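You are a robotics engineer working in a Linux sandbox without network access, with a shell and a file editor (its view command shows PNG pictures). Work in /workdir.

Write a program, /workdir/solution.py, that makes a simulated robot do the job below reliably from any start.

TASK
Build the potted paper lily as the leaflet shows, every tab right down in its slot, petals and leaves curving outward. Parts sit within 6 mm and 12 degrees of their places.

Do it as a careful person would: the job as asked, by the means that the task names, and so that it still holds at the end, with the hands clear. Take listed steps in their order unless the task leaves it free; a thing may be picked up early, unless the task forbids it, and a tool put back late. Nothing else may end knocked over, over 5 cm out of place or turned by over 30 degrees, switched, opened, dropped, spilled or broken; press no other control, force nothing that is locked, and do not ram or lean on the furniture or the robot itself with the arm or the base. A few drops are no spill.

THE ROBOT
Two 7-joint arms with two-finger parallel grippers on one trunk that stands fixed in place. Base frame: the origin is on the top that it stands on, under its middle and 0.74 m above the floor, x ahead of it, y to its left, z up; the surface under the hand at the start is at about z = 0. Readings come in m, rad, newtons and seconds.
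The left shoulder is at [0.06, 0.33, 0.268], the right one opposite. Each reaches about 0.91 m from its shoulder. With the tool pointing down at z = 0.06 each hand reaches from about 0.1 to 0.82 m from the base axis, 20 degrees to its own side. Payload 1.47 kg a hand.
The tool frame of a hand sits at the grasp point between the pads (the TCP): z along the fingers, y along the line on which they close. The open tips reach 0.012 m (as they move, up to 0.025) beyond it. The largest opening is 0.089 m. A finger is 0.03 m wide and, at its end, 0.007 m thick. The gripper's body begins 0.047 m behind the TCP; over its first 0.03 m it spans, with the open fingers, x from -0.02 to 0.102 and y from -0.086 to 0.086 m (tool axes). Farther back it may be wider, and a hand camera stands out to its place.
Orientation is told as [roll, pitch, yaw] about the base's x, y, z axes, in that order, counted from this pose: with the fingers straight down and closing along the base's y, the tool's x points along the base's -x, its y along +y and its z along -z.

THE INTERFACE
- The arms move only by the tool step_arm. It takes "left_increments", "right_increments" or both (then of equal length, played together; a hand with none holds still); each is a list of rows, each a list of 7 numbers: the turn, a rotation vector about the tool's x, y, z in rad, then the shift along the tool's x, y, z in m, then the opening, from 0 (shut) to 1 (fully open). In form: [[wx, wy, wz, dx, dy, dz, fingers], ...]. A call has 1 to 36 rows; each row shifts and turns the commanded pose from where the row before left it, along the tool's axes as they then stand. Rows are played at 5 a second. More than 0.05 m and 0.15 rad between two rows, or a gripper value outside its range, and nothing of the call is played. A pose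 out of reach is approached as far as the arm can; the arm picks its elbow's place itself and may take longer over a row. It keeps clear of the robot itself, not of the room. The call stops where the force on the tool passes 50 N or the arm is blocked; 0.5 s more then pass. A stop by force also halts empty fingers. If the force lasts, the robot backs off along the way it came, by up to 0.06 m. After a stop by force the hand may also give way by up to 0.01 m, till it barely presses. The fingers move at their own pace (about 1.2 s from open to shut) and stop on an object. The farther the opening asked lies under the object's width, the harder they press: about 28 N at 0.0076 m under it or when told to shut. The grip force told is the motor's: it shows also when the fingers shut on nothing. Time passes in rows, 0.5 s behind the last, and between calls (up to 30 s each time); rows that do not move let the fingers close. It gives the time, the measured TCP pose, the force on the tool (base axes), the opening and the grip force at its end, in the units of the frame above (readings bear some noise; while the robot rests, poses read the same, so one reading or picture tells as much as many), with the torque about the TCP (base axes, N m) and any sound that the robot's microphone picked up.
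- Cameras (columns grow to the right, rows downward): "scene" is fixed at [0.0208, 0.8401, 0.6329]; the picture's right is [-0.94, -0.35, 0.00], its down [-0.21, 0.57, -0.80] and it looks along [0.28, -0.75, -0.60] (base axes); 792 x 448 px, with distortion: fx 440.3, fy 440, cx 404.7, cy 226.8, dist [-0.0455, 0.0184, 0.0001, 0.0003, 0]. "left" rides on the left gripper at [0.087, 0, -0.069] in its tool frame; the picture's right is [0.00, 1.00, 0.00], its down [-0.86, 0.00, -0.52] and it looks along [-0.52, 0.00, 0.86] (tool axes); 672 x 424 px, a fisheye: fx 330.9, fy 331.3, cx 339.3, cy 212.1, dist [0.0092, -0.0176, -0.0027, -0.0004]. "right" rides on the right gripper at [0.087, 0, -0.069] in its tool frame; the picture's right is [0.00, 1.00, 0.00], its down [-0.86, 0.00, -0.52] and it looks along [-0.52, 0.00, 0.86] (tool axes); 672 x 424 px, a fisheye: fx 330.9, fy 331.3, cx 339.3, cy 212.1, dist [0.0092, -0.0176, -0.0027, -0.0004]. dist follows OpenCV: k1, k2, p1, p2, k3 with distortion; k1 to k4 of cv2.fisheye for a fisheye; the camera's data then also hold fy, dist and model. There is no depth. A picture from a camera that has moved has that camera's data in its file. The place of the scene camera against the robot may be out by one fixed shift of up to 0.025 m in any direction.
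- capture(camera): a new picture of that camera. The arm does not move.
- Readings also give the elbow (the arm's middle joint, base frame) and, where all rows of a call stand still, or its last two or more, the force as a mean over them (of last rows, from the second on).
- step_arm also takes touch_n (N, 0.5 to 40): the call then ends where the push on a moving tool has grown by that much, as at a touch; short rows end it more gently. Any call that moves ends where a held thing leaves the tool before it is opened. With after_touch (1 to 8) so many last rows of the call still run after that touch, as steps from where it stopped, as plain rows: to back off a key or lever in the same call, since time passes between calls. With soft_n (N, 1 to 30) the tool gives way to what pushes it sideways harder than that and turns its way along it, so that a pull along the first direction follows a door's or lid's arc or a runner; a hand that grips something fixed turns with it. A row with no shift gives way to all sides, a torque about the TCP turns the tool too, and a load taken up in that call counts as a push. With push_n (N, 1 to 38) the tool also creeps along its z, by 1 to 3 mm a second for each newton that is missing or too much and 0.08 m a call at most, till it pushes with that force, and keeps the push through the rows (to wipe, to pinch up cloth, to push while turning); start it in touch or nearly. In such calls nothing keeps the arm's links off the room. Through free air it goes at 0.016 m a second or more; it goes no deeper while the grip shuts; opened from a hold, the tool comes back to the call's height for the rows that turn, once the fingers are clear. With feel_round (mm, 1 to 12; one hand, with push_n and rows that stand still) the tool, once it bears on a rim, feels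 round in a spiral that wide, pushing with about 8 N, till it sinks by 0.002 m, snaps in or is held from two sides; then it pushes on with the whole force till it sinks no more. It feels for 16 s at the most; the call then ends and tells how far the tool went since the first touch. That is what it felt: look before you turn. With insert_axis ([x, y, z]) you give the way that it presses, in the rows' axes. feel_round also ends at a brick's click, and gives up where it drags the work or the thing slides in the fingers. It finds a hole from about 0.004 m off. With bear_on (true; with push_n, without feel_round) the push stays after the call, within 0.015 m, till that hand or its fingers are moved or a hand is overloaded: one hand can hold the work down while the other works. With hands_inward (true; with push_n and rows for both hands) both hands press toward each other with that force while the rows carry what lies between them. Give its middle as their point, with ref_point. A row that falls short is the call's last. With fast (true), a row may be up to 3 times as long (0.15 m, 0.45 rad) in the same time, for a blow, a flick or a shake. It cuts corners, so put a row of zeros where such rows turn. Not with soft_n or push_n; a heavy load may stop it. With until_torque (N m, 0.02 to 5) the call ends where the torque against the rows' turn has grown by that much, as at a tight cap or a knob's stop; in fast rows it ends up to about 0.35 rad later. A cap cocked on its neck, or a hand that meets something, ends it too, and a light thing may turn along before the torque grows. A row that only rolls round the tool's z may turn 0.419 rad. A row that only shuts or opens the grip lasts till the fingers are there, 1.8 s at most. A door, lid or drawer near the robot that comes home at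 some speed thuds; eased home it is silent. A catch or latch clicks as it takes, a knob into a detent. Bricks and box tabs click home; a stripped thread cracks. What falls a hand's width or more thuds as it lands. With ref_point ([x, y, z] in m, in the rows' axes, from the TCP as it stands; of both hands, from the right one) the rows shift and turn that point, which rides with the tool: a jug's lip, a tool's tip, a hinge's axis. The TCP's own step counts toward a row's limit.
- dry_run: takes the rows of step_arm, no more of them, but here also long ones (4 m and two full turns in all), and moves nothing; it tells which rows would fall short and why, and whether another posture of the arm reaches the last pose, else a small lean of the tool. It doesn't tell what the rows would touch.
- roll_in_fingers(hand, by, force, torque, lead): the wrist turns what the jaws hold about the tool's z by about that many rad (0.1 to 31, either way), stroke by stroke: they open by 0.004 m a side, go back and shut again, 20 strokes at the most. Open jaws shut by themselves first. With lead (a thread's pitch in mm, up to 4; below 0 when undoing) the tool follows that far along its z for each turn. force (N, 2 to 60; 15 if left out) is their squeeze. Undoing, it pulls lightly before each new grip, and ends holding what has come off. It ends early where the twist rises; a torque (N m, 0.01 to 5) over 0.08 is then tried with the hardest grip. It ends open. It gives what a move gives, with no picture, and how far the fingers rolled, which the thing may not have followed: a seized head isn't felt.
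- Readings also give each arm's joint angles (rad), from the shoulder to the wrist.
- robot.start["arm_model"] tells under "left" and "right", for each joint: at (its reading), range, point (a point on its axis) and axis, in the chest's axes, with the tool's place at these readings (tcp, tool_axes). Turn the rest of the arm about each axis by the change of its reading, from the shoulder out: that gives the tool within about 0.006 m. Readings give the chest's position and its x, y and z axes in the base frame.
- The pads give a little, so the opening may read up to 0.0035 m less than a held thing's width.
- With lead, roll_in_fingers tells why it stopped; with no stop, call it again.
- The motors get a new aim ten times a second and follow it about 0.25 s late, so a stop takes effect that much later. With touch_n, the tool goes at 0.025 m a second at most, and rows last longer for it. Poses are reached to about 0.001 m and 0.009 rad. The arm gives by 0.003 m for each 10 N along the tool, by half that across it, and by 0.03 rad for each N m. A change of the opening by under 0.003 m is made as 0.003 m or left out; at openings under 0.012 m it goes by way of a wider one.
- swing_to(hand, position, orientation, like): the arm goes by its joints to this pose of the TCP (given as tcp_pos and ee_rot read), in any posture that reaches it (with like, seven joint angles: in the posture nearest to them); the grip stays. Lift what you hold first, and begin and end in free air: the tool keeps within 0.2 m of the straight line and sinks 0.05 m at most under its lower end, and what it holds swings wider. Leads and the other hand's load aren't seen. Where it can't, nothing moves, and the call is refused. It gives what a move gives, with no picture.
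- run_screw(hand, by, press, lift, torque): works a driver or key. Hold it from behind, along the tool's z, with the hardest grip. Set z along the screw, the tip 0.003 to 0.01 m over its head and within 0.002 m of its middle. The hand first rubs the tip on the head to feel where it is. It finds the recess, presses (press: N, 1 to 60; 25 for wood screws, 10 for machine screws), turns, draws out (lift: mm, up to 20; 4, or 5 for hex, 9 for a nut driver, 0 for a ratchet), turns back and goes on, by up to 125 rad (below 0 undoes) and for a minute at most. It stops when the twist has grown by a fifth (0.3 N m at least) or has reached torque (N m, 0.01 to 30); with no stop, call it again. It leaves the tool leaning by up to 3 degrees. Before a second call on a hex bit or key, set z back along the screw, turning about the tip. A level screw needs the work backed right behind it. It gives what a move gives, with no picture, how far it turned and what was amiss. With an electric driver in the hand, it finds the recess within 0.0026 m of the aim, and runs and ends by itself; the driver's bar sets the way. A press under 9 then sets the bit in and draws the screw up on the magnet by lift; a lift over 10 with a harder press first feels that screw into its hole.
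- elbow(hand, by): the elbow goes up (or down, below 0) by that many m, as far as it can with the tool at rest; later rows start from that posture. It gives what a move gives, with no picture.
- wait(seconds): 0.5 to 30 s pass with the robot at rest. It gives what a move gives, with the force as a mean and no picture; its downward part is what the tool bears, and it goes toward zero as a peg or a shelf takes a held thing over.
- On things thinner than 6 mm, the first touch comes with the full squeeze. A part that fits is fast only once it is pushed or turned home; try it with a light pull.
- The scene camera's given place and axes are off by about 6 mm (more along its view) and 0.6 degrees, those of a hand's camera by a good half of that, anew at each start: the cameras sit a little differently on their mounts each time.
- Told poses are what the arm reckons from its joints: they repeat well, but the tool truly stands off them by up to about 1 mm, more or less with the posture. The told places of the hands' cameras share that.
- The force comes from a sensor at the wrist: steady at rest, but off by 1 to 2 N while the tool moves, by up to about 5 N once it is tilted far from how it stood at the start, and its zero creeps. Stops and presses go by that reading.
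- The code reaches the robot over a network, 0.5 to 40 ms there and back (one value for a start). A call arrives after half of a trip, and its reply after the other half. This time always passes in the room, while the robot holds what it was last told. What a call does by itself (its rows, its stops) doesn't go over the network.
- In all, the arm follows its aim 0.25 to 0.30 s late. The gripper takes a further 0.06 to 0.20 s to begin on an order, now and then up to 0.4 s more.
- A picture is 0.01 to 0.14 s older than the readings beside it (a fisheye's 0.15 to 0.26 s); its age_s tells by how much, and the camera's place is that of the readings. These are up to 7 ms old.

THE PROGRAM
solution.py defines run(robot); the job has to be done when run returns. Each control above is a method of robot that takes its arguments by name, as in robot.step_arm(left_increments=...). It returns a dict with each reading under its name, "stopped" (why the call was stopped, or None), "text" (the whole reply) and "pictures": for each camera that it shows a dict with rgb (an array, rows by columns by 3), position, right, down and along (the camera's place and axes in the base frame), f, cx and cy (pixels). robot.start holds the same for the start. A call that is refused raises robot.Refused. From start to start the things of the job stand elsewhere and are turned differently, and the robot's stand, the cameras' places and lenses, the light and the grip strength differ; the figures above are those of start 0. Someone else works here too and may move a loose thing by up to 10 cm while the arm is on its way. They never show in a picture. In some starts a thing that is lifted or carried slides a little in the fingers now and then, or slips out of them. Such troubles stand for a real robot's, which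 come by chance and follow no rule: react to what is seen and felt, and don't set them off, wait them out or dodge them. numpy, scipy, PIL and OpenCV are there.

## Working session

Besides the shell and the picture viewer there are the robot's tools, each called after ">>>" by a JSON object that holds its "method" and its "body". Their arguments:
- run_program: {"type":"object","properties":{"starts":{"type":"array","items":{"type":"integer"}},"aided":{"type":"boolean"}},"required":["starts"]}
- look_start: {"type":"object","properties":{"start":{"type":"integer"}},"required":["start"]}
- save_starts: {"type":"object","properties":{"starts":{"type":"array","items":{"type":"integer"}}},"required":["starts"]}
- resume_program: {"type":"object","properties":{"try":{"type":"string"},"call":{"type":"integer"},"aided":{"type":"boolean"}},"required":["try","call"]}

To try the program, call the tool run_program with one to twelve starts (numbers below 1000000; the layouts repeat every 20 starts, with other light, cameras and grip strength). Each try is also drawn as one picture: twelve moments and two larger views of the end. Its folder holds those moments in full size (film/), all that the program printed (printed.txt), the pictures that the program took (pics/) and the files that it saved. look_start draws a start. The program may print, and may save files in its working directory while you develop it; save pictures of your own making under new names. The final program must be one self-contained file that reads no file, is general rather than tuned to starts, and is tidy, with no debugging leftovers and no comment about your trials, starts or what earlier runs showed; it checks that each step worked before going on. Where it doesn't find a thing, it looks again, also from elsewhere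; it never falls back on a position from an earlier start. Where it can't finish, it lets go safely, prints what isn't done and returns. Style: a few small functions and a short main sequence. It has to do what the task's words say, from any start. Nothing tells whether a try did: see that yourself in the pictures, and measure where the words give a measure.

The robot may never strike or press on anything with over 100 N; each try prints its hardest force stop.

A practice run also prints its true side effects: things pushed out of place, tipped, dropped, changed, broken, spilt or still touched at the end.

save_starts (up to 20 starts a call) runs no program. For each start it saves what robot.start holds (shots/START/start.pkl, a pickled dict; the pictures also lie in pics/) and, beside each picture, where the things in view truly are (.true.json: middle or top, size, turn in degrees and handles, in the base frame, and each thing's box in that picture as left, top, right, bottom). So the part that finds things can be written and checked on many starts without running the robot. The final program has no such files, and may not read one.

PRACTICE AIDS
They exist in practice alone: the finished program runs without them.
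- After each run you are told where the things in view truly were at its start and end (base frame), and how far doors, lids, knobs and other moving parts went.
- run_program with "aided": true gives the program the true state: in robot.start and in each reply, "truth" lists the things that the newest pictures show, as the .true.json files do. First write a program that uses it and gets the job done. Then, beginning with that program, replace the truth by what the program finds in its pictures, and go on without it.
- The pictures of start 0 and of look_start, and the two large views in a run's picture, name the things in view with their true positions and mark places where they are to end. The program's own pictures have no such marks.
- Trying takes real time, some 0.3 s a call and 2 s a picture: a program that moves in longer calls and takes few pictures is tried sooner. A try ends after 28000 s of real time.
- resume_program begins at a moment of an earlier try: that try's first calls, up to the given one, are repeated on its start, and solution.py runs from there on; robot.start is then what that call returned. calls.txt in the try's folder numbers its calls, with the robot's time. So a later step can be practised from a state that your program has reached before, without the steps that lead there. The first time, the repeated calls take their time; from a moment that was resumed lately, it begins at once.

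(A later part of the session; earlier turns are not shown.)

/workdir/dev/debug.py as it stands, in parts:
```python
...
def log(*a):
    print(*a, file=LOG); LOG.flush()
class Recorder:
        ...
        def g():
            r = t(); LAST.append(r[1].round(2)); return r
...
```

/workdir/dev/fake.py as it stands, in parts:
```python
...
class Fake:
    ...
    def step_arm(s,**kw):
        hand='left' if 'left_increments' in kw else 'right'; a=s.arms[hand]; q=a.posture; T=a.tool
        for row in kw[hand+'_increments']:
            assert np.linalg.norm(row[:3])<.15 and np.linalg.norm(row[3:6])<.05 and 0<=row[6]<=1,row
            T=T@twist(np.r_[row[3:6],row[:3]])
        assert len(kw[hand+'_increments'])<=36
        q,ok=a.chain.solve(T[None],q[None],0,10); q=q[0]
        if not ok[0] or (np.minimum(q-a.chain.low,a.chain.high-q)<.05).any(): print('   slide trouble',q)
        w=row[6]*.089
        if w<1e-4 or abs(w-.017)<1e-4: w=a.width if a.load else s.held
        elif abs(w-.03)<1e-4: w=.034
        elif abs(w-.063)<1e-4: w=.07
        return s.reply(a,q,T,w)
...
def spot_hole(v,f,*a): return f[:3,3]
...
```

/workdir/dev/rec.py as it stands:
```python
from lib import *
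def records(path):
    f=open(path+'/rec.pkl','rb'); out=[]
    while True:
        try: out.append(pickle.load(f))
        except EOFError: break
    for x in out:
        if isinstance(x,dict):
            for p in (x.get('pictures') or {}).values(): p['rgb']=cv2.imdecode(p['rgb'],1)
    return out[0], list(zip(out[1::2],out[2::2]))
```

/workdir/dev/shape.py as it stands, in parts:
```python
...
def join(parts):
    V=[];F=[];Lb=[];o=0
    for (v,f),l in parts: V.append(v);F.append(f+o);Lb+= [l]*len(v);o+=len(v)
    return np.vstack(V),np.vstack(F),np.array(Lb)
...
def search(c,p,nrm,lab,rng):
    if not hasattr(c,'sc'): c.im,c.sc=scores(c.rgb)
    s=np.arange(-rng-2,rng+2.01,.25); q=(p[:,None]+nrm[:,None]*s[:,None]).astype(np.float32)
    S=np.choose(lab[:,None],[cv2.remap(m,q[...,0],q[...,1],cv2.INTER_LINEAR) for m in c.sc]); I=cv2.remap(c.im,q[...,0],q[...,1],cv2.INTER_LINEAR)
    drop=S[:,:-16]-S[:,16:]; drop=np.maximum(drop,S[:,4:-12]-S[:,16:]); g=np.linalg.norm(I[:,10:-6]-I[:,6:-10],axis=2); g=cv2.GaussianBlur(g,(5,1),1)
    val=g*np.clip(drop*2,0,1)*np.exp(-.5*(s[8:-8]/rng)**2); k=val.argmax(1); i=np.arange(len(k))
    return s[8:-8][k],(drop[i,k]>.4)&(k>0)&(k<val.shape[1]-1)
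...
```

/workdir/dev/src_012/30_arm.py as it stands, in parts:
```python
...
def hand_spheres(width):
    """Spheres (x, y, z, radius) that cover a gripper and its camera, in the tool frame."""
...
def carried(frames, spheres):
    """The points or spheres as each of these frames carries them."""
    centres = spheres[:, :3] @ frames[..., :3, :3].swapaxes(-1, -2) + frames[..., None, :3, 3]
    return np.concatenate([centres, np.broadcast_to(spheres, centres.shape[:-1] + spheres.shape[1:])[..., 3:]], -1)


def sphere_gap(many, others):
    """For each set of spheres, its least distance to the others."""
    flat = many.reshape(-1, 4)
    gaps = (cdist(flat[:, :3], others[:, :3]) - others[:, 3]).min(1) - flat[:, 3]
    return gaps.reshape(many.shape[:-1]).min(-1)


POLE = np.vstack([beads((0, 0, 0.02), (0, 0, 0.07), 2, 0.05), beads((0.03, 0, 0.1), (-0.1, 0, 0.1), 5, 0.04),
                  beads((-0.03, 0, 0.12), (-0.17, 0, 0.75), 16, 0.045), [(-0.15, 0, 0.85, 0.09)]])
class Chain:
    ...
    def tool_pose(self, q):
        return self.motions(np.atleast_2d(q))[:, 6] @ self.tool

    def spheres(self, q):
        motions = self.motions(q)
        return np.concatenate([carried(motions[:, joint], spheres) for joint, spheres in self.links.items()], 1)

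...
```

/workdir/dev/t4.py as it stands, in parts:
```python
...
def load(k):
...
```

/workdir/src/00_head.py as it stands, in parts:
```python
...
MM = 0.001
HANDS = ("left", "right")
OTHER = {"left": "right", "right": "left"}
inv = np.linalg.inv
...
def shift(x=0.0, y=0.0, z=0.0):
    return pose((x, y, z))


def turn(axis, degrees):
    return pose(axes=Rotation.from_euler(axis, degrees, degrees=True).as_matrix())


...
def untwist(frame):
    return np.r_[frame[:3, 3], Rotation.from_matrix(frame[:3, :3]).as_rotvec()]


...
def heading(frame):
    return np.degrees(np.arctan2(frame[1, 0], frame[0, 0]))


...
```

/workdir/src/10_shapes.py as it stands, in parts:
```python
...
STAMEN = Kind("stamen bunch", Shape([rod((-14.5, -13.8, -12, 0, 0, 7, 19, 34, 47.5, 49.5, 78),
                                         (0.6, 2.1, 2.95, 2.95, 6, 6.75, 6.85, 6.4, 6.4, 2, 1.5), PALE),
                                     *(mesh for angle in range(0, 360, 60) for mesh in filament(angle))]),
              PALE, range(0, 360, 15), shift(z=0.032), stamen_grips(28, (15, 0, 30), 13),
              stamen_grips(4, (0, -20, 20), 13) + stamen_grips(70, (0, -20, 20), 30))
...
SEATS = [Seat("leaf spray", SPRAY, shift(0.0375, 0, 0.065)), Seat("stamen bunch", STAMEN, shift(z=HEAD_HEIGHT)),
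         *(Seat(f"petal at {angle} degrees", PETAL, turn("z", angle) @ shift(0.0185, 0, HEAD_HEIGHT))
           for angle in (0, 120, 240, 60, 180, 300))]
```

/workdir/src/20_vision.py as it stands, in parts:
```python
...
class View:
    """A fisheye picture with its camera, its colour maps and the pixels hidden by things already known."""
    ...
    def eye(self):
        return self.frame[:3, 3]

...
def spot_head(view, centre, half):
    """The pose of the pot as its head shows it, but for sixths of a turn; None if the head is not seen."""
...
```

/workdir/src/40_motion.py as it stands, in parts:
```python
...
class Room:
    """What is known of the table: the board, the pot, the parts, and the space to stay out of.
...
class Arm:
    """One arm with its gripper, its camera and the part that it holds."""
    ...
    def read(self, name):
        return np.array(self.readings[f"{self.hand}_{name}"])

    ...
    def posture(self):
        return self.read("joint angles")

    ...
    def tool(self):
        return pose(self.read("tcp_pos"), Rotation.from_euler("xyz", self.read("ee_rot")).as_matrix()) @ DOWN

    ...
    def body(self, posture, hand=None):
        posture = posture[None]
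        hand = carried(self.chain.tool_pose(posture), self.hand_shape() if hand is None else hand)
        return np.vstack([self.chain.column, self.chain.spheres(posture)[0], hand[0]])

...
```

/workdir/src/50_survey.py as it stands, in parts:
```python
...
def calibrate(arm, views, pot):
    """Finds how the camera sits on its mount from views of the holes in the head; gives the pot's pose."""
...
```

```bash
cd /workdir/dev && cat > t30.py <<'E'
# calibration check on recorded runs
from rec import *
import sys
def first_views(d):
    f=open(d+'/rec.pkl','rb'); s=pickle.load(f); V={'left':[],'right':[]}; truth=None
    while True:
        name,kw=pickle.load(f); r=pickle.load(f)
        if name=='step_arm' and sum(map(len,V.values()))>8: break
        if name=='capture':
            h=kw['camera']; p=r['pictures'][h]; p['rgb']=cv2.imdecode(p['rgb'],1); V[h].append(p)
            for t in r.get('truth',[]):
                if 'pot' in t['name']: truth=t
    return s,V,truth
if __name__=='__main__':
  for d in sorted(sum((glob.glob('../runs/'+p) for p in sys.argv[1:]),[])):
    if not os.path.exists(d+'/rec.pkl'): continue
    s,V,t=first_views(d)
    print(d,t['centre'],t['yaw'],{h:len(v) for h,v in V.items()})
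    pot=shift(*t['centre'][:2])@turn('z',t['yaw']-90)
    for h in HANDS:
        class A: pass
        a=A(); views=[View(p,np.eye(4)) for p in V[h]][:6 if h=='left' else 5]
        p=calibrate(a,views,pot)
        n=[]
        for v in views:
            hd=spot_head(v,pot[:2,3],(.04,.04))
            if hd is None: n.append(None); continue
            hd=hd@turn("z", 60 * round(heading(inv(hd) @ pot) / 60))
            n.append(sum(spot_hole(v,hd@q.frame,q.kind is STAMEN,2.5*MM) is not None for q in SEATS[1:]))
        m=untwist(a.mount); e=untwist(inv(pot)@p)
        print('  ',h,'mount',(m[:3]*1000).round(1),np.degrees(m[3:]).round(2),'pot err',((p[:2,3]-pot[:2,3])*1000).round(1),np.degrees(e[5]).round(1),n)
E
export OMP_NUM_THREADS=1; python t30.py '018*' '017*' 2>&1 | head -50
```

```text
../runs/017_start1 [0.315, -0.125, 0.065] -90.0 {'left': 6, 'right': 5}
   left mount [ 1.7 -2.6 -2.6] [-0.07  0.16  0.19] pot err [-0.1  1. ] 30.1 [7, None, 7, 7, 7, 7]
   right mount [-0.7 -1.6 -0.1] [-0.08  0.13 -0.01] pot err [ 1.  -0.2] 30.0 [None, 7, 7, 7, 7]
../runs/017_start18 [0.315, -0.225, 0.065] -90.0 {'left': 6, 'right': 5}
   left mount [-1.6 -0.2  2.2] [-0.02  0.13  0.03] pot err [-0.4 -0. ] 30.0 [7, 7, 7, 7, 7, 7]
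   right mount [-1.6  2.  -4.9] [-0.35  0.16 -0.01] pot err [0.8 0.6] 30.1 [None, 7, 7, 7, 7]
../runs/017_start2 [0.265, -0.075, 0.065] -90.0 {'left': 6, 'right': 5}
   left mount [ 1.1  0.2 -0.7] [-0.01 -0.1   0.26] pot err [-0.7 -0.2] 30.1 [7, 5, None, 7, 7, 7]
   right mount [-4.7  0.4 -1.5] [-0.37 -0.35  0.19] pot err [0.6 0.6] 29.8 [None, 7, 7, 7, 7]
../runs/017_start4 [0.265, -0.075, 0.065] -90.0 {'left': 6, 'right': 5}
   left mount [ 0.5 -3.2  7. ] [-0.07 -0.28  0.21] pot err [-0.7 -0.6] 29.9 [7, 3, 7, 7, 7, 7]
   right mount [-0.6  1.8  4.2] [-0.15  0.14  0.23] pot err [-1.   0.9] 30.1 [3, 7, 7, 7, 7]
../runs/018_start113 [0.315, 0.075, 0.065] -90.0 {'left': 6, 'right': 5}
   left mount [ 0.2 -2.8 -1.9] [-0.23  0.03  0.17] pot err [-0.3  0. ] 29.8 [7, None, 7, 7, 7, 7]
   right mount [-2.8  0.1 -3.9] [-0.22  0.05  0.19] pot err [-1.9 -0.5] 30.0 [6, 7, 7, 7, 7]
../runs/018_start134 [0.315, -0.025, 0.065] -90.0 {'left': 6, 'right': 5}
   left mount [-1.1  4.3 -4.3] [ 0.02 -0.33 -0.18] pot err [ 0.6 -1.2] 30.0 [7, None, 7, 7, 7, 7]
   right mount [ 1.7  1.6 -1.9] [-0.12  0.11 -0.16] pot err [-0.7 -1. ] 30.4 [None, 7, 7, 7, 7]
../runs/018_start155 [0.265, -0.075, 0.065] -90.0 {'left': 6, 'right': 5}
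   left mount [ 3.5 -0.8  0.6] [-0.19  0.03  0.5 ] pot err [ 0.5 -0.3] 30.0 [7, 5, 5, 7, 7, 7]
   right mount [-0.9  1.4 -3.1] [-0.25  0.01 -0.17] pot err [-0.6 -1. ] 30.0 [7, 7, 7, 7, 7]
../runs/018_start176 [0.315, -0.025, 0.065] -90.0 {'left': 6, 'right': 5}
   left mount [ 1.9 -0.3  8.1] [-0.08  0.14  0.52] pot err [ 0.4 -0.4] 29.8 [7, None, 7, 7, 7, 7]
   right mount [ 2.4 -0.3  3.1] [-0.08  0.32 -0.31] pot err [-0.1  1.2] 30.1 [None, 7, 7, 7, 7]
../runs/018_start24 [0.265, -0.075, 0.065] -90.0 {'left': 6, 'right': 5}
   left mount [2.1 0.1 2.3] [-0.03  0.27 -0.01] pot err [0.  0.3] 30.0 [7, 4, None, 7, 7, 7]
   right mount [3.1 1.2 1. ] [-0.24  0.44  0.12] pot err [-0.  -0.9] 30.1 [5, 7, 7, 7, 7]
../runs/018_start47 [0.315, -0.025, 0.065] -90.0 {'left': 6, 'right': 5}
   left mount [ 0.4 -1.8  1.7] [-0.19  0.35  0.09] pot err [0.6 0.1] 30.0 [7, None, 7, 7, 7, 7]
   right mount [ 1.7  0.  -0. ] [-0.01 -0.1   0.07] pot err [-0.5  0.7] 30.1 [None, 7, 7, 7, 7]
../runs/018_start68 [0.315, 0.025, 0.065] -90.0 {'left': 6, 'right': 5}
   left mount [-2.9 -1.5 -0.8] [-0.24  0.09 -0.04] pot err [ 0.  -0.2] 29.7 [7, None, 7, 7, 7, 7]
   right mount [-3.4 -1.  -2.7] [-0.24 -0.22 -0.15] pot err [0.5 1.2] 29.9 [4, 7, 7, 7, 7]
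../runs/018_start89 [0.265, 0.075, 0.065] -90.0 {'left': 6, 'right': 5}
   left mount [-0.3  1.1  7. ] [-0.09 -0.09 -0.06] pot err [-0.3  0. ] 30.0 [7, 5, 5, 7, 7, 7]
   right mount [-0.5 -0.3 -0.4] [0.14 0.38 0.22] pot err [ 0.1 -3.8] 29.8 [7, 7, 7, 7, 7]
```

```bash
cd /workdir && grep -n -B4 "went astray" runs/018_start24/log.txt | head -48 | cut -c1-190; echo; grep -n -B4 "went astray" runs/018_start134/log.txt | head -24 | cut -c1-190
```

```text
185-188 325.9 swing l [ 180.7 -153.1  182.8] q [ 0.77  0.14  0.7   2.06 -0.48  0.98 -2.58] F [0.0, -0.7, 0.5] w 0.0133 0.1 dq 0.004  
186-189 swing_to REFUSED left [ 0.79  0.32  0.72  2.11 -0.64  0.8  -2.53]
187-190 swing_to REFUSED left [ 0.78  0.23  0.71  2.09 -0.56  0.89 -2.56]
188-191 327.9 step_ l [ 170.8 -161.3  157.8] q [ 0.79  0.2   0.7   2.08 -0.53  0.92 -2.56] F [-0.2, -0.5, 0.6] w 0.0133 0.0   
189:!! SETBACK the left arm went astray
--
192-194 swing_to REFUSED left [ 0.82  0.34  0.68  2.11 -0.49  0.87 -2.55]
193-195 329.9 swing l [ 154.7 -125.1   98.4] q [ 0.81  0.28  0.63  2.13 -0.37  0.92 -2.48] F [0.0, 0.0, 0.4] w 0.0133 0.2 dq 0.013  
194-196 swing_to REFUSED left [ 0.82  0.34  0.68  2.11 -0.49  0.87 -2.55]
195-197 331.3 step_ l [ 146.  -138.8   95.1] q [ 0.84  0.32  0.64  2.11 -0.43  0.9  -2.52] F [0.1, -0.3, 0.8] w 0.0133 0.0   
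196:!! SETBACK the left arm went astray
197-198 swing_to REFUSED left [ 0.86  0.41  0.72  2.07 -0.67  0.8  -2.66]
198-199 swing_to REFUSED left [ 0.85  0.36  0.68  2.09 -0.55  0.85 -2.59]
199-200 swing_to REFUSED left [ 0.84  0.34  0.66  2.1  -0.49  0.87 -2.56]
200-201 332.1 step_ l [ 146.1 -138.8   95.2] q [ 0.84  0.32  0.64  2.11 -0.43  0.9  -2.52] F [0.0, 0.1, 0.8] w 0.0133 0.0   
201:!! SETBACK the left arm went astray
--
204-204 swing_to REFUSED left [ 0.84  0.3   0.65  2.11 -0.41  0.91 -2.52]
205-205 332.9 step_ l [ 146.1 -138.8   95.2] q [ 0.84  0.32  0.64  2.11 -0.43  0.9  -2.52] F [0.1, -0.1, 0.7] w 0.0133 0.1   
206-206 swing_to REFUSED left [ 0.85  0.28  0.66  2.12 -0.4   0.91 -2.51]
207-207 333.7 step_ l [ 146.1 -138.8   95.1] q [ 0.84  0.32  0.64  2.11 -0.43  0.9  -2.52] F [0.1, -0.1, 0.7] w 0.0133 0.0   
208:!! SETBACK the left arm went astray
--
393-389 swing_to REFUSED left [ 1.12  0.36  0.29  2.05 -0.09  0.61  0.22]
394-390 669.6 swing l [ 249.6 -233.5  223.8] q [ 0.9   0.22  0.39  1.91 -0.22  0.72  0.38] F [-0.8, -0.4, 0.2] w 0.026 0.1 dq 0.031  
395-391 swing_to REFUSED left [ 1.12  0.36  0.29  2.05 -0.09  0.61  0.22]
396-392 673.1 step_ l [ 205.5 -222.4  165.6] q [ 0.92  0.27  0.43  1.99 -0.21  0.67  0.34] F [-0.5, -0.6, 1.0] w 0.026 0.0   
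397:!! SETBACK the left arm went astray
--
403-398 675.8 step_ l [ 132.  -200.8   83.3] q [ 1.1   0.34  0.34  2.13 -0.16  0.53  0.39] F [-0.5, 0.6, 0.6] w 0.026 0.1   
404-399 swing_to REFUSED left [ 1.17  0.35  0.3   2.12 -0.15  0.49  0.4 ]
405-400 swing_to REFUSED left [ 1.13  0.34  0.32  2.12 -0.16  0.51  0.4 ]
406-401 676.6 step_ l [ 132.1 -200.8   83.3] q [ 1.1   0.34  0.34  2.13 -0.16  0.53  0.39] F [-0.3, 0.2, 0.5] w 0.026 0.0   
407:!! SETBACK the left arm went astray
--
413-407 679.3 step_ l [ 143.  -207.6   98.1] q [ 1.09  0.32  0.33  2.12 -0.18  0.52  0.4 ] F [-0.4, 0.0, 0.3] w 0.026 0.0   
414-408 swing_to REFUSED left [ 1.17  0.35  0.3   2.12 -0.15  0.49  0.4 ]
415-409 swing_to REFUSED left [ 1.13  0.33  0.31  2.12 -0.16  0.51  0.4 ]
416-410 680.1 step_ l [ 143.2 -207.8   98.3] q [ 1.09  0.32  0.33  2.12 -0.18  0.52  0.4 ] F [-0.4, 0.2, 0.5] w 0.026 0.0   
417:!! SETBACK the left arm went astray
--
420-413 681.7 swing l [ 146.3 -206.6   95.2] q [ 1.09  0.32  0.33  2.12 -0.18  0.52  0.42] F [-0.2, 0.3, 0.3] w 0.026 0.1 dq 0.029  
421-414 swing_to REFUSED left [ 1.17  0.35  0.3   2.12 -0.15  0.49  0.4 ]
422-415 swing_to REFUSED left [ 1.13  0.33  0.31  2.12 -0.16  0.51  0.41]
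423-416 682.5 step_ l [ 140.9 -207.8   94. ] q [ 1.09  0.33  0.33  2.12 -0.18  0.51  0.42] F [-0.3, -0.6, 0.4] w 0.026 0.1   
424:!! SETBACK the left arm went astray
--
788-768 1279.5 swing l [ 223.5 -214.1  234.9] q [ 1.    0.17  0.35  1.9  -0.3   0.87  1.88] F [0.2, -0.5, 0.0] w 0.0341 16.3 dq 0.011  

615-602 977.4 step_ r [ 87.7 137.1  86.3] q [ 1.03  0.28  0.48  2.15 -0.1   0.82 -0.42] F [0.5, 0.3, 0.4] w 0.0255 0.1   
616-603 swing_to REFUSED right [ 1.12  0.31  0.48  2.12 -0.09  0.8  -0.32]
617-604 swing_to REFUSED right [ 1.08  0.29  0.48  2.14 -0.09  0.81 -0.37]
618-605 978.2 step_ r [ 87.7 137.3  86.6] q [ 1.03  0.28  0.48  2.15 -0.1   0.82 -0.42] F [0.5, 0.3, 0.4] w 0.0255 0.1   
619:!! SETBACK the right arm went astray
--
631-617 swing_to REFUSED right [ 1.12  0.31  0.48  2.12 -0.09  0.8  -0.32]
632-618 swing_to REFUSED right [ 1.31  0.28  0.23  2.13 -0.    0.82 -0.44]
633-619 swing_to REFUSED right [ 1.4   0.26  0.11  2.13  0.04  0.83 -0.49]
634-620 982.7 step_ r [ 88.6 140.   91.7] q [ 1.5   0.25 -0.01  2.14  0.08  0.84 -0.55] F [0.3, 0.6, 0.3] w 0.0255 0.0   
635:!! SETBACK the right arm went astray
636-621 swing_to REFUSED right [ 1.16  0.27  0.3   2.11 -0.19  1.02 -0.53]
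637-622 swing_to REFUSED right [ 1.33  0.26  0.15  2.13 -0.05  0.93 -0.54]
638-623 swing_to REFUSED right [ 1.41  0.25  0.07  2.13  0.01  0.88 -0.55]
639-624 984.6 step_ r [ 88.6 139.9  91.7] q [ 1.5   0.25 -0.01  2.14  0.08  0.84 -0.55] F [0.2, 0.5, 0.3] w 0.0255 0.0   
640:!! SETBACK the right arm went astray
--
642-626 swing_to REFUSED right [ 1.12  0.31  0.48  2.12 -0.09  0.8  -0.32]
643-627 swing_to REFUSED right [ 1.08  0.27  0.48  2.14 -0.1   0.86 -0.4 ]
644-628 swing_to REFUSED right [ 1.06  0.25  0.48  2.15 -0.1   0.89 -0.43]
645-629 986.9 step_ r [ 84.5 113.8  97.3] q [ 1.05  0.23  0.48  2.16 -0.11  0.93 -0.47] F [0.4, 0.5, 0.5] w 0.0255 0.2   
646:!! SETBACK the right arm went astray
--
671-655 swing_to REFUSED right [1.13 0.32 0.34 2.07 0.18 0.94 2.11]
```

```bash
cd /workdir/dev && cat > t31.py <<'E'
# modelled gaps where step_arm fell short in free air
from lib import *
def recs(path):
    f=open(path+'/rec.pkl','rb'); out=[]
    while True:
        try: out.append(pickle.load(f))
        except EOFError: break
    return out[0], list(zip(out[1::2],out[2::2]))
class Rb: pass
for d in sorted(sum((glob.glob('../runs/'+p) for p in sys.argv[1:]),[])):
    if not os.path.exists(d+'/rec.pkl'): continue
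    s,R=recs(d); rb=Rb(); rb.start=s; rd=dict(s); room=Room()
    A={h:Arm(rb,rd,room,h) for h in HANDS}; last=None
    for i,((name,kw),r) in enumerate(R):
        if isinstance(r,str): why=r; continue
        rd.update(r)
        if name=='step_arm' and kw.get('touch_n')==10 and 'short' in r['text']:
            h='left' if 'left_increments' in kw else 'right'; a=A[h]; o=A[OTHER[h]]
            q=a.posture[None]; L=a.chain.spheres(q)[0]; H=carried(a.chain.tool_pose(q),hand_spheres(a.width))[0]
            groups={'up':L[:8],'fore':L[8:16],'wrist':L[16:],'hand':H}
            ob=o.body(o.posture,hand_spheres(o.width))
            others={'pole':POLE,'ocol':o.chain.column,'oarm':ob[len(o.chain.column):],'col':a.chain.column}
            G=sorted((round(float(sphere_gap(g[None],x)[0])*1000),gn,xn) for gn,g in groups.items() for xn,x in others.items() if (gn,xn)!=('up','col'))
            if G[:2]!=last: print(d[8:],i+1,h,(a.tool[:3,3]*1000).round(),G[:3], r['text'][r['text'].find('short')-60:][:160].replace('\n',' ') if last is None else '')
            last=G[:2]
E
export OMP_NUM_THREADS=1; python t31.py '018*' 2>&1 | head -40 | cut -c1-300
```

```text
018_start134 605 right [ 88. 137.  87.] [(28, 'hand', 'ocol'), (39, 'hand', 'oarm'), (41, 'wrist', 'oarm')] he arm can: row 1 (row 1: the arm would meet the other arm; short by 0.011 m and 0.0 rad) right joints allow a turn about the tool's z of: [3.665, -0.175] chest
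018_start134 616 right [ 89. 140.  92.] [(26, 'hand', 'ocol'), (36, 'hand', 'oarm'), (40, 'wrist', 'oarm')] 
018_start134 629 right [ 84. 114.  97.] [(49, 'hand', 'oarm'), (51, 'hand', 'ocol'), (51, 'wrist', 'oarm')] 
018_start134 658 right [ 74. 133.  98.] [(35, 'hand', 'oarm'), (39, 'wrist', 'oarm'), (67, 'hand', 'pole')] 
018_start134 665 right [ 80. 136.  91.] [(35, 'hand', 'oarm'), (37, 'wrist', 'oarm'), (68, 'hand', 'pole')] 
018_start134 672 right [ 79. 138.  94.] [(34, 'hand', 'oarm'), (37, 'wrist', 'oarm'), (70, 'hand', 'pole')] 
018_start134 678 right [ 79. 138.  96.] [(33, 'hand', 'oarm'), (37, 'wrist', 'oarm'), (71, 'hand', 'pole')] 
018_start134 714 right [ 78. 136.  94.] [(35, 'hand', 'oarm'), (38, 'wrist', 'oarm'), (46, 'hand', 'ocol')] 
018_start134 721 right [ 78. 137.  91.] [(34, 'hand', 'oarm'), (37, 'wrist', 'oarm'), (45, 'hand', 'ocol')] 
018_start24 191 left [ 171. -161.  158.] [(36, 'hand', 'oarm'), (54, 'wrist', 'oarm'), (85, 'wrist', 'pole')] he arm can: row 4 (row 4: the arm would meet the other arm; short by 0.011 m and 0.017 rad) right_tcp_pos: [0.2399, -0.6197, 0.3799] right_ee_rot: [0.002, -0.00
018_start24 197 left [ 146. -139.   95.] [(39, 'hand', 'oarm'), (42, 'wrist', 'oarm'), (55, 'hand', 'pole')] 
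018_start24 392 left [ 206. -222.  166.] [(31, 'hand', 'oarm'), (75, 'hand', 'ocol'), (83, 'wrist', 'oarm')] 
018_start24 398 left [ 132. -201.   83.] [(26, 'hand', 'oarm'), (34, 'wrist', 'oarm'), (51, 'hand', 'ocol')] 
018_start24 407 left [ 143. -208.   98.] [(24, 'hand', 'oarm'), (39, 'wrist', 'oarm'), (54, 'hand', 'ocol')] 
018_start24 416 left [ 141. -208.   94.] [(24, 'hand', 'oarm'), (37, 'wrist', 'oarm'), (52, 'hand', 'ocol')] 
018_start24 519 right [112. 160.  90.] [(29, 'hand', 'oarm'), (34, 'wrist', 'oarm'), (62, 'hand', 'ocol')] 
018_start24 771 left [ 215. -207.  234.] [(45, 'hand', 'oarm'), (80, 'wrist', 'oarm'), (125, 'hand', 'ocol')] 
018_start68 296 left [ 152. -133.  106.] [(29, 'hand', 'oarm'), (32, 'wrist', 'oarm'), (62, 'hand', 'ocol')] he arm can: row 3 (row 3: the arm would meet the other arm; short by 0.01 m and 0.035 rad) right_tcp_pos: [0.2402, -0.5402, 0.3805] right_ee_rot: [-0.003, 0.002
018_start68 308 left [ 157. -136.  100.] [(30, 'hand', 'oarm'), (31, 'wrist', 'oarm'), (61, 'hand', 'ocol')] 
018_start68 313 left [ 123. -128.  154.] [(37, 'hand', 'oarm'), (55, 'wrist', 'oarm'), (71, 'wrist', 'pole')] 
```

```bash
cd /workdir/dev && cat fake.py all.sh
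```

```text
"""Kinematic stand-in for the robot with perfect sight: checks that every layout can be planned."""
import warnings; warnings.simplefilter('ignore')
import sys,glob,pickle,time,traceback; sys.path.insert(0,'/workdir/dev')
for f in sorted(glob.glob('/workdir/src/*.py')): exec(compile(open(f).read(),f,'exec'))
np.set_printoptions(precision=2,suppress=True,linewidth=170)
VERB='-v' in sys.argv
def log(*a):
    if VERB and 'lower' not in a[0]: print(*a)
K={k.name:k for k in (PETAL,SPRAY,STAMEN)}
class Fake:
    class Refused(Exception): pass
    def __init__(s,start): s.start=start; s.swings=0; s.low=1; s.travel=0
    def reply(s,a,q,T,w):
        return {a.hand+'_joint angles':q,a.hand+'_tcp_pos':T[:3,3],a.hand+'_ee_rot':Rotation.from_matrix((T@inv(DOWN))[:3,:3]).as_euler('xyz'),a.hand+'_width':w,a.hand+'_mean force':np.zeros(3),'stopped':None}
    def swing_to(s,hand,position,orientation,like):
        a=s.arms[hand]; s.swings+=1; s.travel+=np.linalg.norm((like-a.posture)*REACH)
        if VERB: print('  swing',hand,np.array(position),np.array(like))
        return s.reply(a,np.array(like),pose(position,Rotation.from_euler('xyz',orientation).as_matrix())@DOWN,a.width)
    def step_arm(s,**kw):
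        hand='left' if 'left_increments' in kw else 'right'; a=s.arms[hand]; q=a.posture; T=a.tool
        for row in kw[hand+'_increments']:
            assert np.linalg.norm(row[:3])<.15 and np.linalg.norm(row[3:6])<.05 and 0<=row[6]<=1,row
            T=T@twist(np.r_[row[3:6],row[:3]])
        assert len(kw[hand+'_increments'])<=36
        q,ok=a.chain.solve(T[None],q[None],0,10); q=q[0]
        if not ok[0] or (np.minimum(q-a.chain.low,a.chain.high-q)<.05).any(): print('   slide trouble',q)
        w=row[6]*.089
        if w<1e-4 or abs(w-.017)<1e-4: w=a.width if a.load else s.held
        elif abs(w-.03)<1e-4: w=.034
        elif abs(w-.063)<1e-4: w=.07
        return s.reply(a,q,T,w)
def refit(room,part,views,*a):
    F.kind=part.kind
    if a: return
    part.frame=part.frame@twist(rng.normal(0,1,6)*np.repeat([.5*MM,.015],3))
def close_in(*a,_f=close_in):
    g=_f(*a); F.held=g.held; return g
def lay_down(arm,_f=lay_down):
    p=arm.load; _f(arm)
    if p.kind is not SPRAY:
        up=unit([-.17,.96*np.sign(p.frame[2,1]),.22]) if p.kind is PETAL else unit(np.r_[p.frame[2,:2],.1]); m=p.middle; was=p.frame[2,:3]
        R=Rotation.align_vectors([[0,0,1]],[p.frame[:3,:3]@up])[0].as_matrix()@p.frame[:3,:3]; loc=apply(inv(board),m); on=abs(loc[0]-.045)<.15 and abs(loc[1])<.37
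        p.frame=pose([m[0],m[1],(.0135 if p.kind is PETAL else .011)+.008*on],R)@shift(*-p.kind.shape.middle); print('   laid',m,was)
def spot_hole(v,f,*a): return f[:3,3]
def lower(arm,seated): arm.slide(seated); return True
def survey(arms,room,views=()):
    if not room.parts: room.parts=[Part(K[n],f) for n,f in parts]
    room.floor=0
def get_bearings(arms,room):
    F.arms={a.hand:a for a in arms}; room.pot,room.board=pot,board; room.floor=0
    for a in arms: r=a.rest=find_rest(a); F_.update(a=a); a.readings.update(F.reply(a,r,a.chain.tool_pose(r)[0],.089)); a.aim=a.tool
F_={}
_route=Arm.route
def route(s,goal,detour):
    try: return _route(s,goal,detour)
    except Setback:
        hand,beside=s.hand_shape(),s.other.body(s.other.posture); Q=np.linspace(s.posture,goal,12)
        print('   no route',s.hand,s.posture,goal,(s.clearance(Q,hand,beside,s.load)[[0,-1]]*1000).ravel(), s.tool[:3,3],s.chain.tool_pose(goal)[0,:3,3]); raise
Arm.route=route
def free_hands(arms,_f=free_hands):
    F.fails=getattr(F,'fails',0)+1
    if F.fails>4 and '-k' not in sys.argv: raise KeyboardInterrupt
    _f(arms)

Arm.snap=lambda s:None
_ch=choose
def choose(a,r,s):
    x=_ch(a,r,s); log('chosen',s.name,x[0].middle,x[1].hand,x[2].hand); return x
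for k in [int(x) for x in sys.argv[1:] if x[0]!='-'] or range(20):
    d=glob.glob(f'/workdir/runs/01[01]_start{k}')[0]; pot,board,parts,rests,mounts=pickle.load(open(d+'/room.pkl','rb'))
    if k==3: parts.append(('stamen bunch',shift(.457,.19,.02)@turn('z',101)@turn('y',84)@shift(*-STAMEN.shape.middle)))
    F=Fake(pickle.load(open(d+'/rec.pkl','rb'))); t=time.time(); print('== start',k); 
    try: run(F)
    except KeyboardInterrupt: print('   ABORT')
    print('   swings',F.swings,'travel %.1f'%F.travel,'time %.0f'%(time.time()-t),flush=True)
#!/bin/bash
# dev/all.sh [starts]: the fake robot on two CPUs
cd /workdir; export OMP_NUM_THREADS=1
rm -f /tmp/fake_*.txt
for k in ${@:-$(seq 0 19)}; do echo $k; done | xargs -P2 -I{} sh -c 'timeout 400 python3 dev/fake.py {} > /tmp/fake_{}.txt 2>&1'
for k in ${@:-$(seq 0 19)}; do grep -v "is built" /tmp/fake_$k.txt | cut -c1-200 | head -14 | tr '\n' '|'; echo; done
```

```bash
cd /workdir && grep -n "refit\|hole\|lowered\|seat \|grasped\|chosen\|SETBACK\|laid\|surveyed" runs/018_start47/log.txt | head -30 | cut -c1-200; sed -n '/take_aim leaf/,/laid/p' runs/018_start47/log.txt | cut -c1-150 | sed 's/q \[[^]]*\]//' | sed -n '1,12p;36,70p'
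```

```text
35:surveyed 8 st[501  70  18] le[ 411 -202   51] pe[ 291 -185   66] pe[290 206  65] pe[ 177 -376   15] pe[ 291 -254   66] pe[290 275  66] pe[115 159  13]
36:chosen leaf spray [ 0.411 -0.202  0.051] set right pick right final
44:   refit 0 close_in leaf spray [0.95 0.95] truth [-0.4 -1.1 -0.6 -1.8] moved [ 1.6 -1.2 -2.5] [ 0.4 -2.3  1. ] 
49:   grasped right leaf spray at [54.  0. 12.] w 0.0725
55:   refit 2 take_aim leaf spray [0.96] truth [-0.5 -0.1 -0.3 -0.3] moved [-0.1  0.4 -0.2] [ 0.3 -0.4 -0.5] 
56:   hole [-0.3 -0.5]
66:   lowered False [ 0.   0.  10.8]
76:   lowered False [ 0.1 -0.2 10.6]
86:   lowered False [-0.5  0.  10.9]
111:   lowered False [-0.1  0.1 -6.9]
116:   refit 3 take_aim leaf spray [0.78] [0.49] [0.55] truth [-0.3 -0.7 -1.7 -1.6] moved [-3.7 -0.3 18.6] [-0.3 16.5 -0.1] 
119:   refit 4 take_aim leaf spray [0.9] truth [-0.8  0.1  0.1  0.6] moved [-1.8  0.3  2.1] [ 0.3  1.4 -0.1] 
120:   hole None
121:!! SETBACK the hole for the leaf spray is not to be seen
128:   laid leaf spray [0.169 0.06  0.047]
145:surveyed 8 pe[ 291 -185   66] pe[290 206  65] pe[ 177 -376   15] pe[ 291 -254   66] pe[290 275  66] pe[115 159  13] st[500  70  19] le[164  64  28]
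146:chosen leaf spray [0.164 0.064 0.028] set right pick right final
147:!! SETBACK the right hand cannot get at the leaf spray
165:surveyed 8 pe[ 291 -185   66] pe[290 206  65] pe[ 177 -376   15] pe[ 291 -254   66] pe[290 275  66] pe[115 159  13] le[164  64  28] st[500  70  19]
166:chosen leaf spray [0.164 0.064 0.028] set right pick right final
167:!! SETBACK the right hand cannot get at the leaf spray
185:surveyed 8 pe[ 291 -185   66] pe[290 206  65] pe[ 177 -376   15] pe[ 291 -254   66] pe[290 275  66] pe[115 159  13] le[164  64  28] st[500  70  18]
186:chosen leaf spray [0.164 0.064 0.028] set right pick right final
187:!! SETBACK the right hand cannot get at the leaf spray
206:surveyed 8 pe[ 291 -185   66] pe[290 206  65] pe[ 177 -376   15] pe[ 291 -254   66] pe[290 275  66] pe[115 159  13] le[164  64  28] st[500  70  18]
207:chosen leaf spray [0.164 0.064 0.028] set right pick right final
208:!! SETBACK the right hand cannot get at the leaf spray
226:surveyed 8 pe[ 291 -185   66] pe[290 206  65] pe[ 177 -376   15] pe[ 291 -254   66] pe[290 275  66] pe[115 159  13] le[164  64  28] st[500  69  19]
227:chosen leaf spray [0.164 0.064 0.028] set right pick right final
228:!! SETBACK the right hand cannot get at the leaf spray
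   refit 2 take_aim leaf spray [0.96] truth [-0.5 -0.1 -0.3 -0.3] moved [-0.1  0.4 -0.2] [ 0.3 -0.4 -0.5] 
   hole [-0.3 -0.5]
65 111.2 step_ r [ 314.5 -116.6  124.5]  F [0.6, 0.2, -0.4] w 0.0725 27.7   
66 112.7 step_ r [ 314.4 -116.4  116.2]  F [0.64, 0.03, -0.26] w 0.0725 27.4   
67 114.0 step_ r [ 314.6 -116.2  115.2]  F [0.69, 0.04, -0.24] w 0.0725 27.2   
68 115.4 step_ r [ 314.6 -116.3  114. ]  F [0.75, -0.07, -0.14] w 0.0725 27.1   
69 116.7 step_ r [ 314.4 -116.2  113.1]  F [0.51, 0.08, -0.02] w 0.0725 27.8   
70 118.0 step_ r [ 314.5 -116.2  113.1]  F [0.51, 0.08, -0.03] w 0.0725 27.8   
71 119.4 step_ r [ 314.5 -116.2  111.8]  F [0.43, 0.11, -0.13] w 0.0725 27.9   
72 120.7 step_ r [ 314.3 -116.1  110.8]  F [0.3, 0.18, 0.0] w 0.0725 27.3   
73 122.0 step_ r [ 314.6 -116.6  110.3]  F [0.55, -1.13, 1.27] w 0.0725 27.6   
   lowered False [ 0.   0.  10.8]
95 150.7 step_ r [ 314.  -115.6  114. ]  F [1.06, -0.22, -0.17] w 0.0725 27.2   
96 152.1 step_ r [ 314.1 -115.6  113. ]  F [0.95, -0.19, -0.37] w 0.0725 27.2   
97 153.4 step_ r [ 314.2 -115.5  113. ]  F [0.88, -0.27, -0.43] w 0.0725 27.5   
98 154.7 step_ r [ 314.1 -115.5  112.1]  F [0.76, -0.13, -0.19] w 0.0725 27.8   
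99 156.1 step_ r [ 314.1 -115.6  111. ]  F [0.71, -0.17, -0.21] w 0.0725 27.4   
100 157.4 step_ r [ 314.3 -115.6  110.1]  F [0.92, -0.1, 0.17] w 0.0725 27.4   
101 158.7 step_ r [ 314.3 -115.8  108.7]  F [0.61, -0.89, 1.09] w 0.0725 27.2   
102 160.1 step_ r [ 314.3 -115.7  106.9]  F [0.8, -0.71, 0.97] w 0.0725 27.6   
103 161.4 step_ r [ 314.  -116.3  105.8]  F [0.87, -0.07, 0.3] w 0.0725 27.0   
104 162.7 step_ r [ 314.1 -116.2  103.8]  F [1.09, -0.51, 0.66] w 0.0725 27.6   
105 164.0 step_ r [ 314.  -116.2  102. ]  F [1.1, -0.42, 0.56] w 0.0725 27.2   
106 165.4 step_ r [ 314.  -116.1  101.1]  F [1.04, -0.29, 0.56] w 0.0725 27.1   
107 166.7 step_ r [ 314.2 -116.2  100.2]  F [0.95, -0.29, 0.61] w 0.0725 27.4   
108 168.0 step_ r [ 314.2 -116.2   99.3]  F [0.88, -0.23, 0.7] w 0.0725 27.0   
109 169.4 step_ r [ 314.3 -116.1   98.4]  F [0.85, -0.28, 0.69] w 0.0725 28.2   
110 170.7 step_ r [ 314.3 -116.1   96.8]  F [0.74, -0.54, 0.7] w 0.0725 27.6   
111 172.0 step_ r [ 314.5 -116.2   96. ]  F [0.92, -0.24, 0.5] w 0.0725 27.4   
112 173.4 step_ r [ 314.4 -115.9   95.2]  F [0.79, -0.37, 0.49] w 0.0725 27.3   
113 174.7 step_ r [ 314.3 -116.    94.5]  F [0.9, -0.38, 0.46] w 0.0725 26.7   
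114 176.0 step_ r [ 314.3 -116.    93.3]  F [0.99, -0.49, 0.43] w 0.0725 27.5   
115 177.3 step_ r [ 314.2 -116.    92.6]  F [1.02, -0.23, 0.52] w 0.0725 27.5   
   lowered False [-0.1  0.1 -6.9]
116 179.7 step_ r [ 314.2 -116.2  116.1]  F [0.7, 0.1, -0.6] w 0.0725 27.4   
117 180.4 step_ r [ 314.2 -116.1  124.7]  F [0.4, -0.1, -0.5] w 0.0725 27.1   
118 181.4 step_ r [ 315.  -134.4  128.5]  F [0.9, 0.1, -0.5] w 0.0725 28.1   
120 capture right
   refit 3 take_aim leaf spray [0.78] [0.49] [0.55] truth [-0.3 -0.7 -1.7 -1.6] moved [-3.7 -0.3 18.6] [-0.3 16.5 -0.1] 
121 184.5 step_ r [ 315.5 -131.8  125.7]  F [0.9, 0.2, -0.4] w 0.0725 27.9   
123 capture right
   refit 4 take_aim leaf spray [0.9] truth [-0.8  0.1  0.1  0.6] moved [-1.8  0.3  2.1] [ 0.3  1.4 -0.1] 
   hole None
!! SETBACK the hole for the leaf spray is not to be seen
124 189.5 swing r [ 462.  -175.4  381.1]  F [0.7, 0.2, -0.5] w 0.0725 27.1 dq 0.014  
125 192.1 swing r [358.8   4.  228.4]  F [0.7, -0.2, -0.2] w 0.0725 27.6 dq 0.108  
126 194.7 swing r [138.5  73.   86.2]  F [1.1, 0.3, -0.4] w 0.0725 27.5 dq 0.053  
```

```bash
cd /workdir/dev && cat > t32.py <<'E'
# force profiles of all lowerings
import re,glob,sys,numpy as np
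np.set_printoptions(precision=1,suppress=True,linewidth=220)
def profiles(pats):
  for d in sorted(sum((glob.glob('../runs/'+p) for p in pats),[])):
    try: L=open(d+'/log.txt').read().split('\n')
    except: continue
    seat=None
    for i,l in enumerate(L):
        if l.startswith('chosen'): seat=l[7:l.index('[')].strip()
        if 'lowered' in l:
            rows=[]; j=i-1
            while ' step_ ' in L[j]:
                p=np.array(re.search(r'\[([^\]]*)\]',L[j]).group(1).split(),float); F=np.array(eval(re.search(r'F (\[[^\]]*\])',L[j]).group(1)))
                rows.append(np.r_[p,F]); j-=1
            rows=np.array(rows[::-1]); end=np.array(re.search(r'\[([^\]]*)\]',l).group(1).split(),float)
            rows[:,:3]+=end-rows[-1,:3]; k=np.flatnonzero(abs(rows[:,2]-17)<.9)[-1]; rows=rows[k:]; rows[:,3:]-=rows[0,3:]
            ang=-90+(0 if 'petal' not in seat else int(seat.split()[2])); c,s=np.cos(np.radians(ang)),np.sin(np.radians(ang)); R=np.array([[c,-s],[s,c]])
            rows[:,:2]=rows[:,:2]@R; rows[:,3:5]=rows[:,3:5]@R
            yield d[8:],seat,'True' in l,rows
if __name__=='__main__':
  for d,seat,ok,r in profiles(sys.argv[2:]):
    if sys.argv[1] in seat:
        if ok: print(d,seat[-11:-8] if 'petal' in seat else '','OK  ',r[-1,:3],'Fz',' '.join('%.1f'%f for f in r[1:,5]))
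        else: print(d,seat[-11:-8] if 'petal' in seat else '','MISS',r[-1,:3],'F',r[-1,3:],'before',r[-2,2:])
E
python t32.py leaf '01[278]*'; python t32.py stamen '01[278]*' 
```

```text
017_start1  OK   [ 1.7  0.4 -4.8] Fz 0.1 0.1 0.1 0.1 0.0 -0.0 -0.1 0.0 0.0 0.1 0.1 0.0 -0.0 -0.0 0.0 0.8 1.9 2.1 2.1 3.1
017_start18  OK   [ 1.9  0.3 -5.7] Fz -0.1 -0.1 0.0 -0.0 -0.0 -0.0 -0.1 0.7 -0.1 -0.2 -0.1 -0.0 -0.2 -0.1 -0.1 -0.2 0.8 1.5 1.6 1.5 3.0
017_start2  OK   [ 1.   0.3 -4.1] Fz 0.1 -0.1 -0.1 0.0 0.0 0.3 0.2 0.2 0.2 0.2 0.3 0.1 0.1 -0.1 0.2 0.6 1.9 2.0 2.8
017_start4  OK   [ 2.1  0.2 -5.1] Fz 0.0 0.0 0.1 0.1 0.1 0.0 -0.0 -0.1 -0.1 -0.2 -0.0 0.0 0.1 0.1 0.0 0.6 0.8 1.3 1.8 2.2 2.9
018_start113  OK   [ 1.2 -0.4 -4.1] Fz -0.1 0.0 -0.1 -0.1 -0.1 -0.0 0.0 0.0 -0.0 -0.0 -0.1 0.1 -0.1 -0.0 -0.1 0.1 1.4 1.7 2.9
018_start134  OK   [ 2.3  0.5 -5.8] Fz -0.2 -0.1 0.1 0.0 -0.1 0.0 0.1 1.9 2.0 2.1 0.5 0.0 -0.0 0.1 0.1 -0.2 -0.0 0.0 0.8 1.6 2.9
018_start155  OK   [ 1.9  0.2 -4.5] Fz 0.1 0.0 0.1 0.2 0.2 0.2 0.2 0.2 0.2 0.3 0.4 0.4 0.3 0.4 1.2 1.9 2.1 2.2 3.0
018_start176  OK   [ 0.7  0.3 -2.6] Fz -0.1 -0.1 0.0 -0.0 0.0 -0.1 -0.0 -0.0 -0.1 -0.1 -0.1 -0.1 -0.0 -0.1 0.0 -0.1 0.8 3.0
018_start24  OK   [ 1.4  0.3 -4.2] Fz 0.1 0.0 0.1 0.1 0.1 0.1 0.0 0.1 0.1 0.2 0.1 0.2 0.2 0.1 0.2 1.2 1.9 2.1 2.9
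018_start47  MISS [ 0.   0.  10.8] F [ 1.2 -0.1  1.5] before [11.3 -0.2 -0.3  0.3]
018_start47  MISS [ 0.2  0.1 10.6] F [0.6 0.  1.1] before [11.6  0.   0.1  0.2]
018_start47  MISS [-0.  -0.5 10.9] F [0.9 0.  1.2] before [11.7  0.3  0.3  0.9]
018_start47  MISS [-0.1 -0.1 -6.9] F [0.3 0.1 0.6] before [-6.2  0.5  0.1  0.6]
018_start68  OK   [2.7 0.3 3.1] Fz -0.2 0.1 0.0 0.0 0.1 -0.1 0.4 1.2 2.0 2.1 2.4
018_start89  OK   [ 0.7 -0.3 -1.4] Fz 0.0 0.0 -0.1 0.0 -0.1 -0.0 -0.0 0.0 0.1 0.1 0.1 -0.1 -0.0 0.1 0.9 1.6 2.9
017_start1  OK   [-0.6  0.2 -0.2] Fz 0.0 0.0 0.0 0.0 -0.1 0.2 0.2 0.1 0.1 0.0 0.1 0.0 0.1 0.1 0.3 3.3
017_start18  OK   [ 0.6  0.1 -0.8] Fz 0.1 0.1 0.0 0.0 0.1 0.2 -0.0 -0.0 0.0 0.2 0.1 0.0 0.0 0.1 0.2 2.0 4.8
017_start2  OK   [ 0.8 -0.1 -0.1] Fz 0.2 0.1 0.1 0.2 0.9 0.8 -0.0 0.5 0.3 0.1 0.0 -0.0 0.0 0.2 0.9 3.3
017_start4  MISS [ 0.3  0.2 14. ] F [-0.4 -0.2  2.9] before [14.   0.   0.1  0.8]
017_start4  MISS [ 0.2 -0.2 13.9] F [-0.6 -0.1  3.3] before [14.  -0.2  0.1  1.1]
017_start4  MISS [ 0.4  0.3 14. ] F [ 0.4 -0.6  2.9] before [14.1 -0.1 -0.2  0.2]
017_start4  MISS [-0.3  0.4 13.9] F [-0.3 -0.1  3.6] before [14.  -0.   0.   1.6]
017_start4  OK   [ 0.1 -0.1  0.1] Fz -0.0 -0.1 -0.2 -0.1 -0.2 -0.1 -0.0 0.1 0.0 0.1 0.0 -0.0 0.1 1.4 3.6
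018_start113  MISS [ 0.1 -0.6 12. ] F [0.7 0.1 3.3] before [12.   0.5  0.2  2.5]
018_start113  MISS [ 0.2 -0.4 12.1] F [0.7 0.  2.6] before [12.3  0.   0.1 -0. ]
018_start113  MISS [-0.2 -0.1 12.1] F [ 0.7 -0.2  2.7] before [12.3 -0.1 -0.1  0.1]
018_start113  MISS [-0.6 -0.5 12.1] F [ 0.6 -0.1  3. ] before [12.1  0.  -0.1  0.6]
018_start113  OK   [-0.9 -0.6 -1. ] Fz -0.0 0.1 0.0 0.1 0.1 0.8 0.5 0.2 0.2 0.0 0.1 0.2 0.2 0.1 0.7 3.1
018_start134  MISS [ 0.2 -0.2 12.6] F [ 0.7 -0.2  3.4] before [12.6  0.2 -0.3  0.7]
018_start134  MISS [-0.2  0.3 12.6] F [ 0.5 -0.1  3.5] before [12.6 -0.1 -0.1  0.9]
018_start134  OK   [-0.7 -1.4 -1.3] Fz 0.1 0.1 -0.1 -0.1 -0.1 0.3 1.0 -0.1 0.8 -0.1 -0.0 -0.1 -0.0 0.0 -0.0 2.5
018_start155  OK   [-0.  -0.7 -0.1] Fz 0.1 0.1 0.2 0.6 0.3 1.1 0.1 -0.0 0.2 0.2 0.1 0.3 -0.1 0.1 3.0
018_start176  OK   [ 0.1 -0.1 -0.7] Fz 0.1 0.0 0.0 0.0 0.1 0.2 0.1 0.1 0.1 0.2 0.0 0.1 0.0 0.0 0.0 2.6
018_start24  OK   [-0.  -0.4 -0.1] Fz -0.1 0.1 -0.1 0.2 0.3 0.3 0.0 -0.4 -0.5 -0.4 -0.4 -0.3 -0.1 -0.2 0.7 2.9
018_start68  OK   [-0.6 -0.6 -0.7] Fz 0.1 0.2 0.2 0.1 0.1 0.4 0.5 0.2 0.0 0.1 0.1 0.0 0.2 0.1 0.6 3.2
018_start89  OK   [-0.2 -0.4 -2.5] Fz 0.0 0.0 0.1 0.1 0.1 0.1 0.2 0.6 0.2 -0.1 -0.0 -0.0 -0.0 -0.1 0.0 -0.1 2.3 3.5
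```

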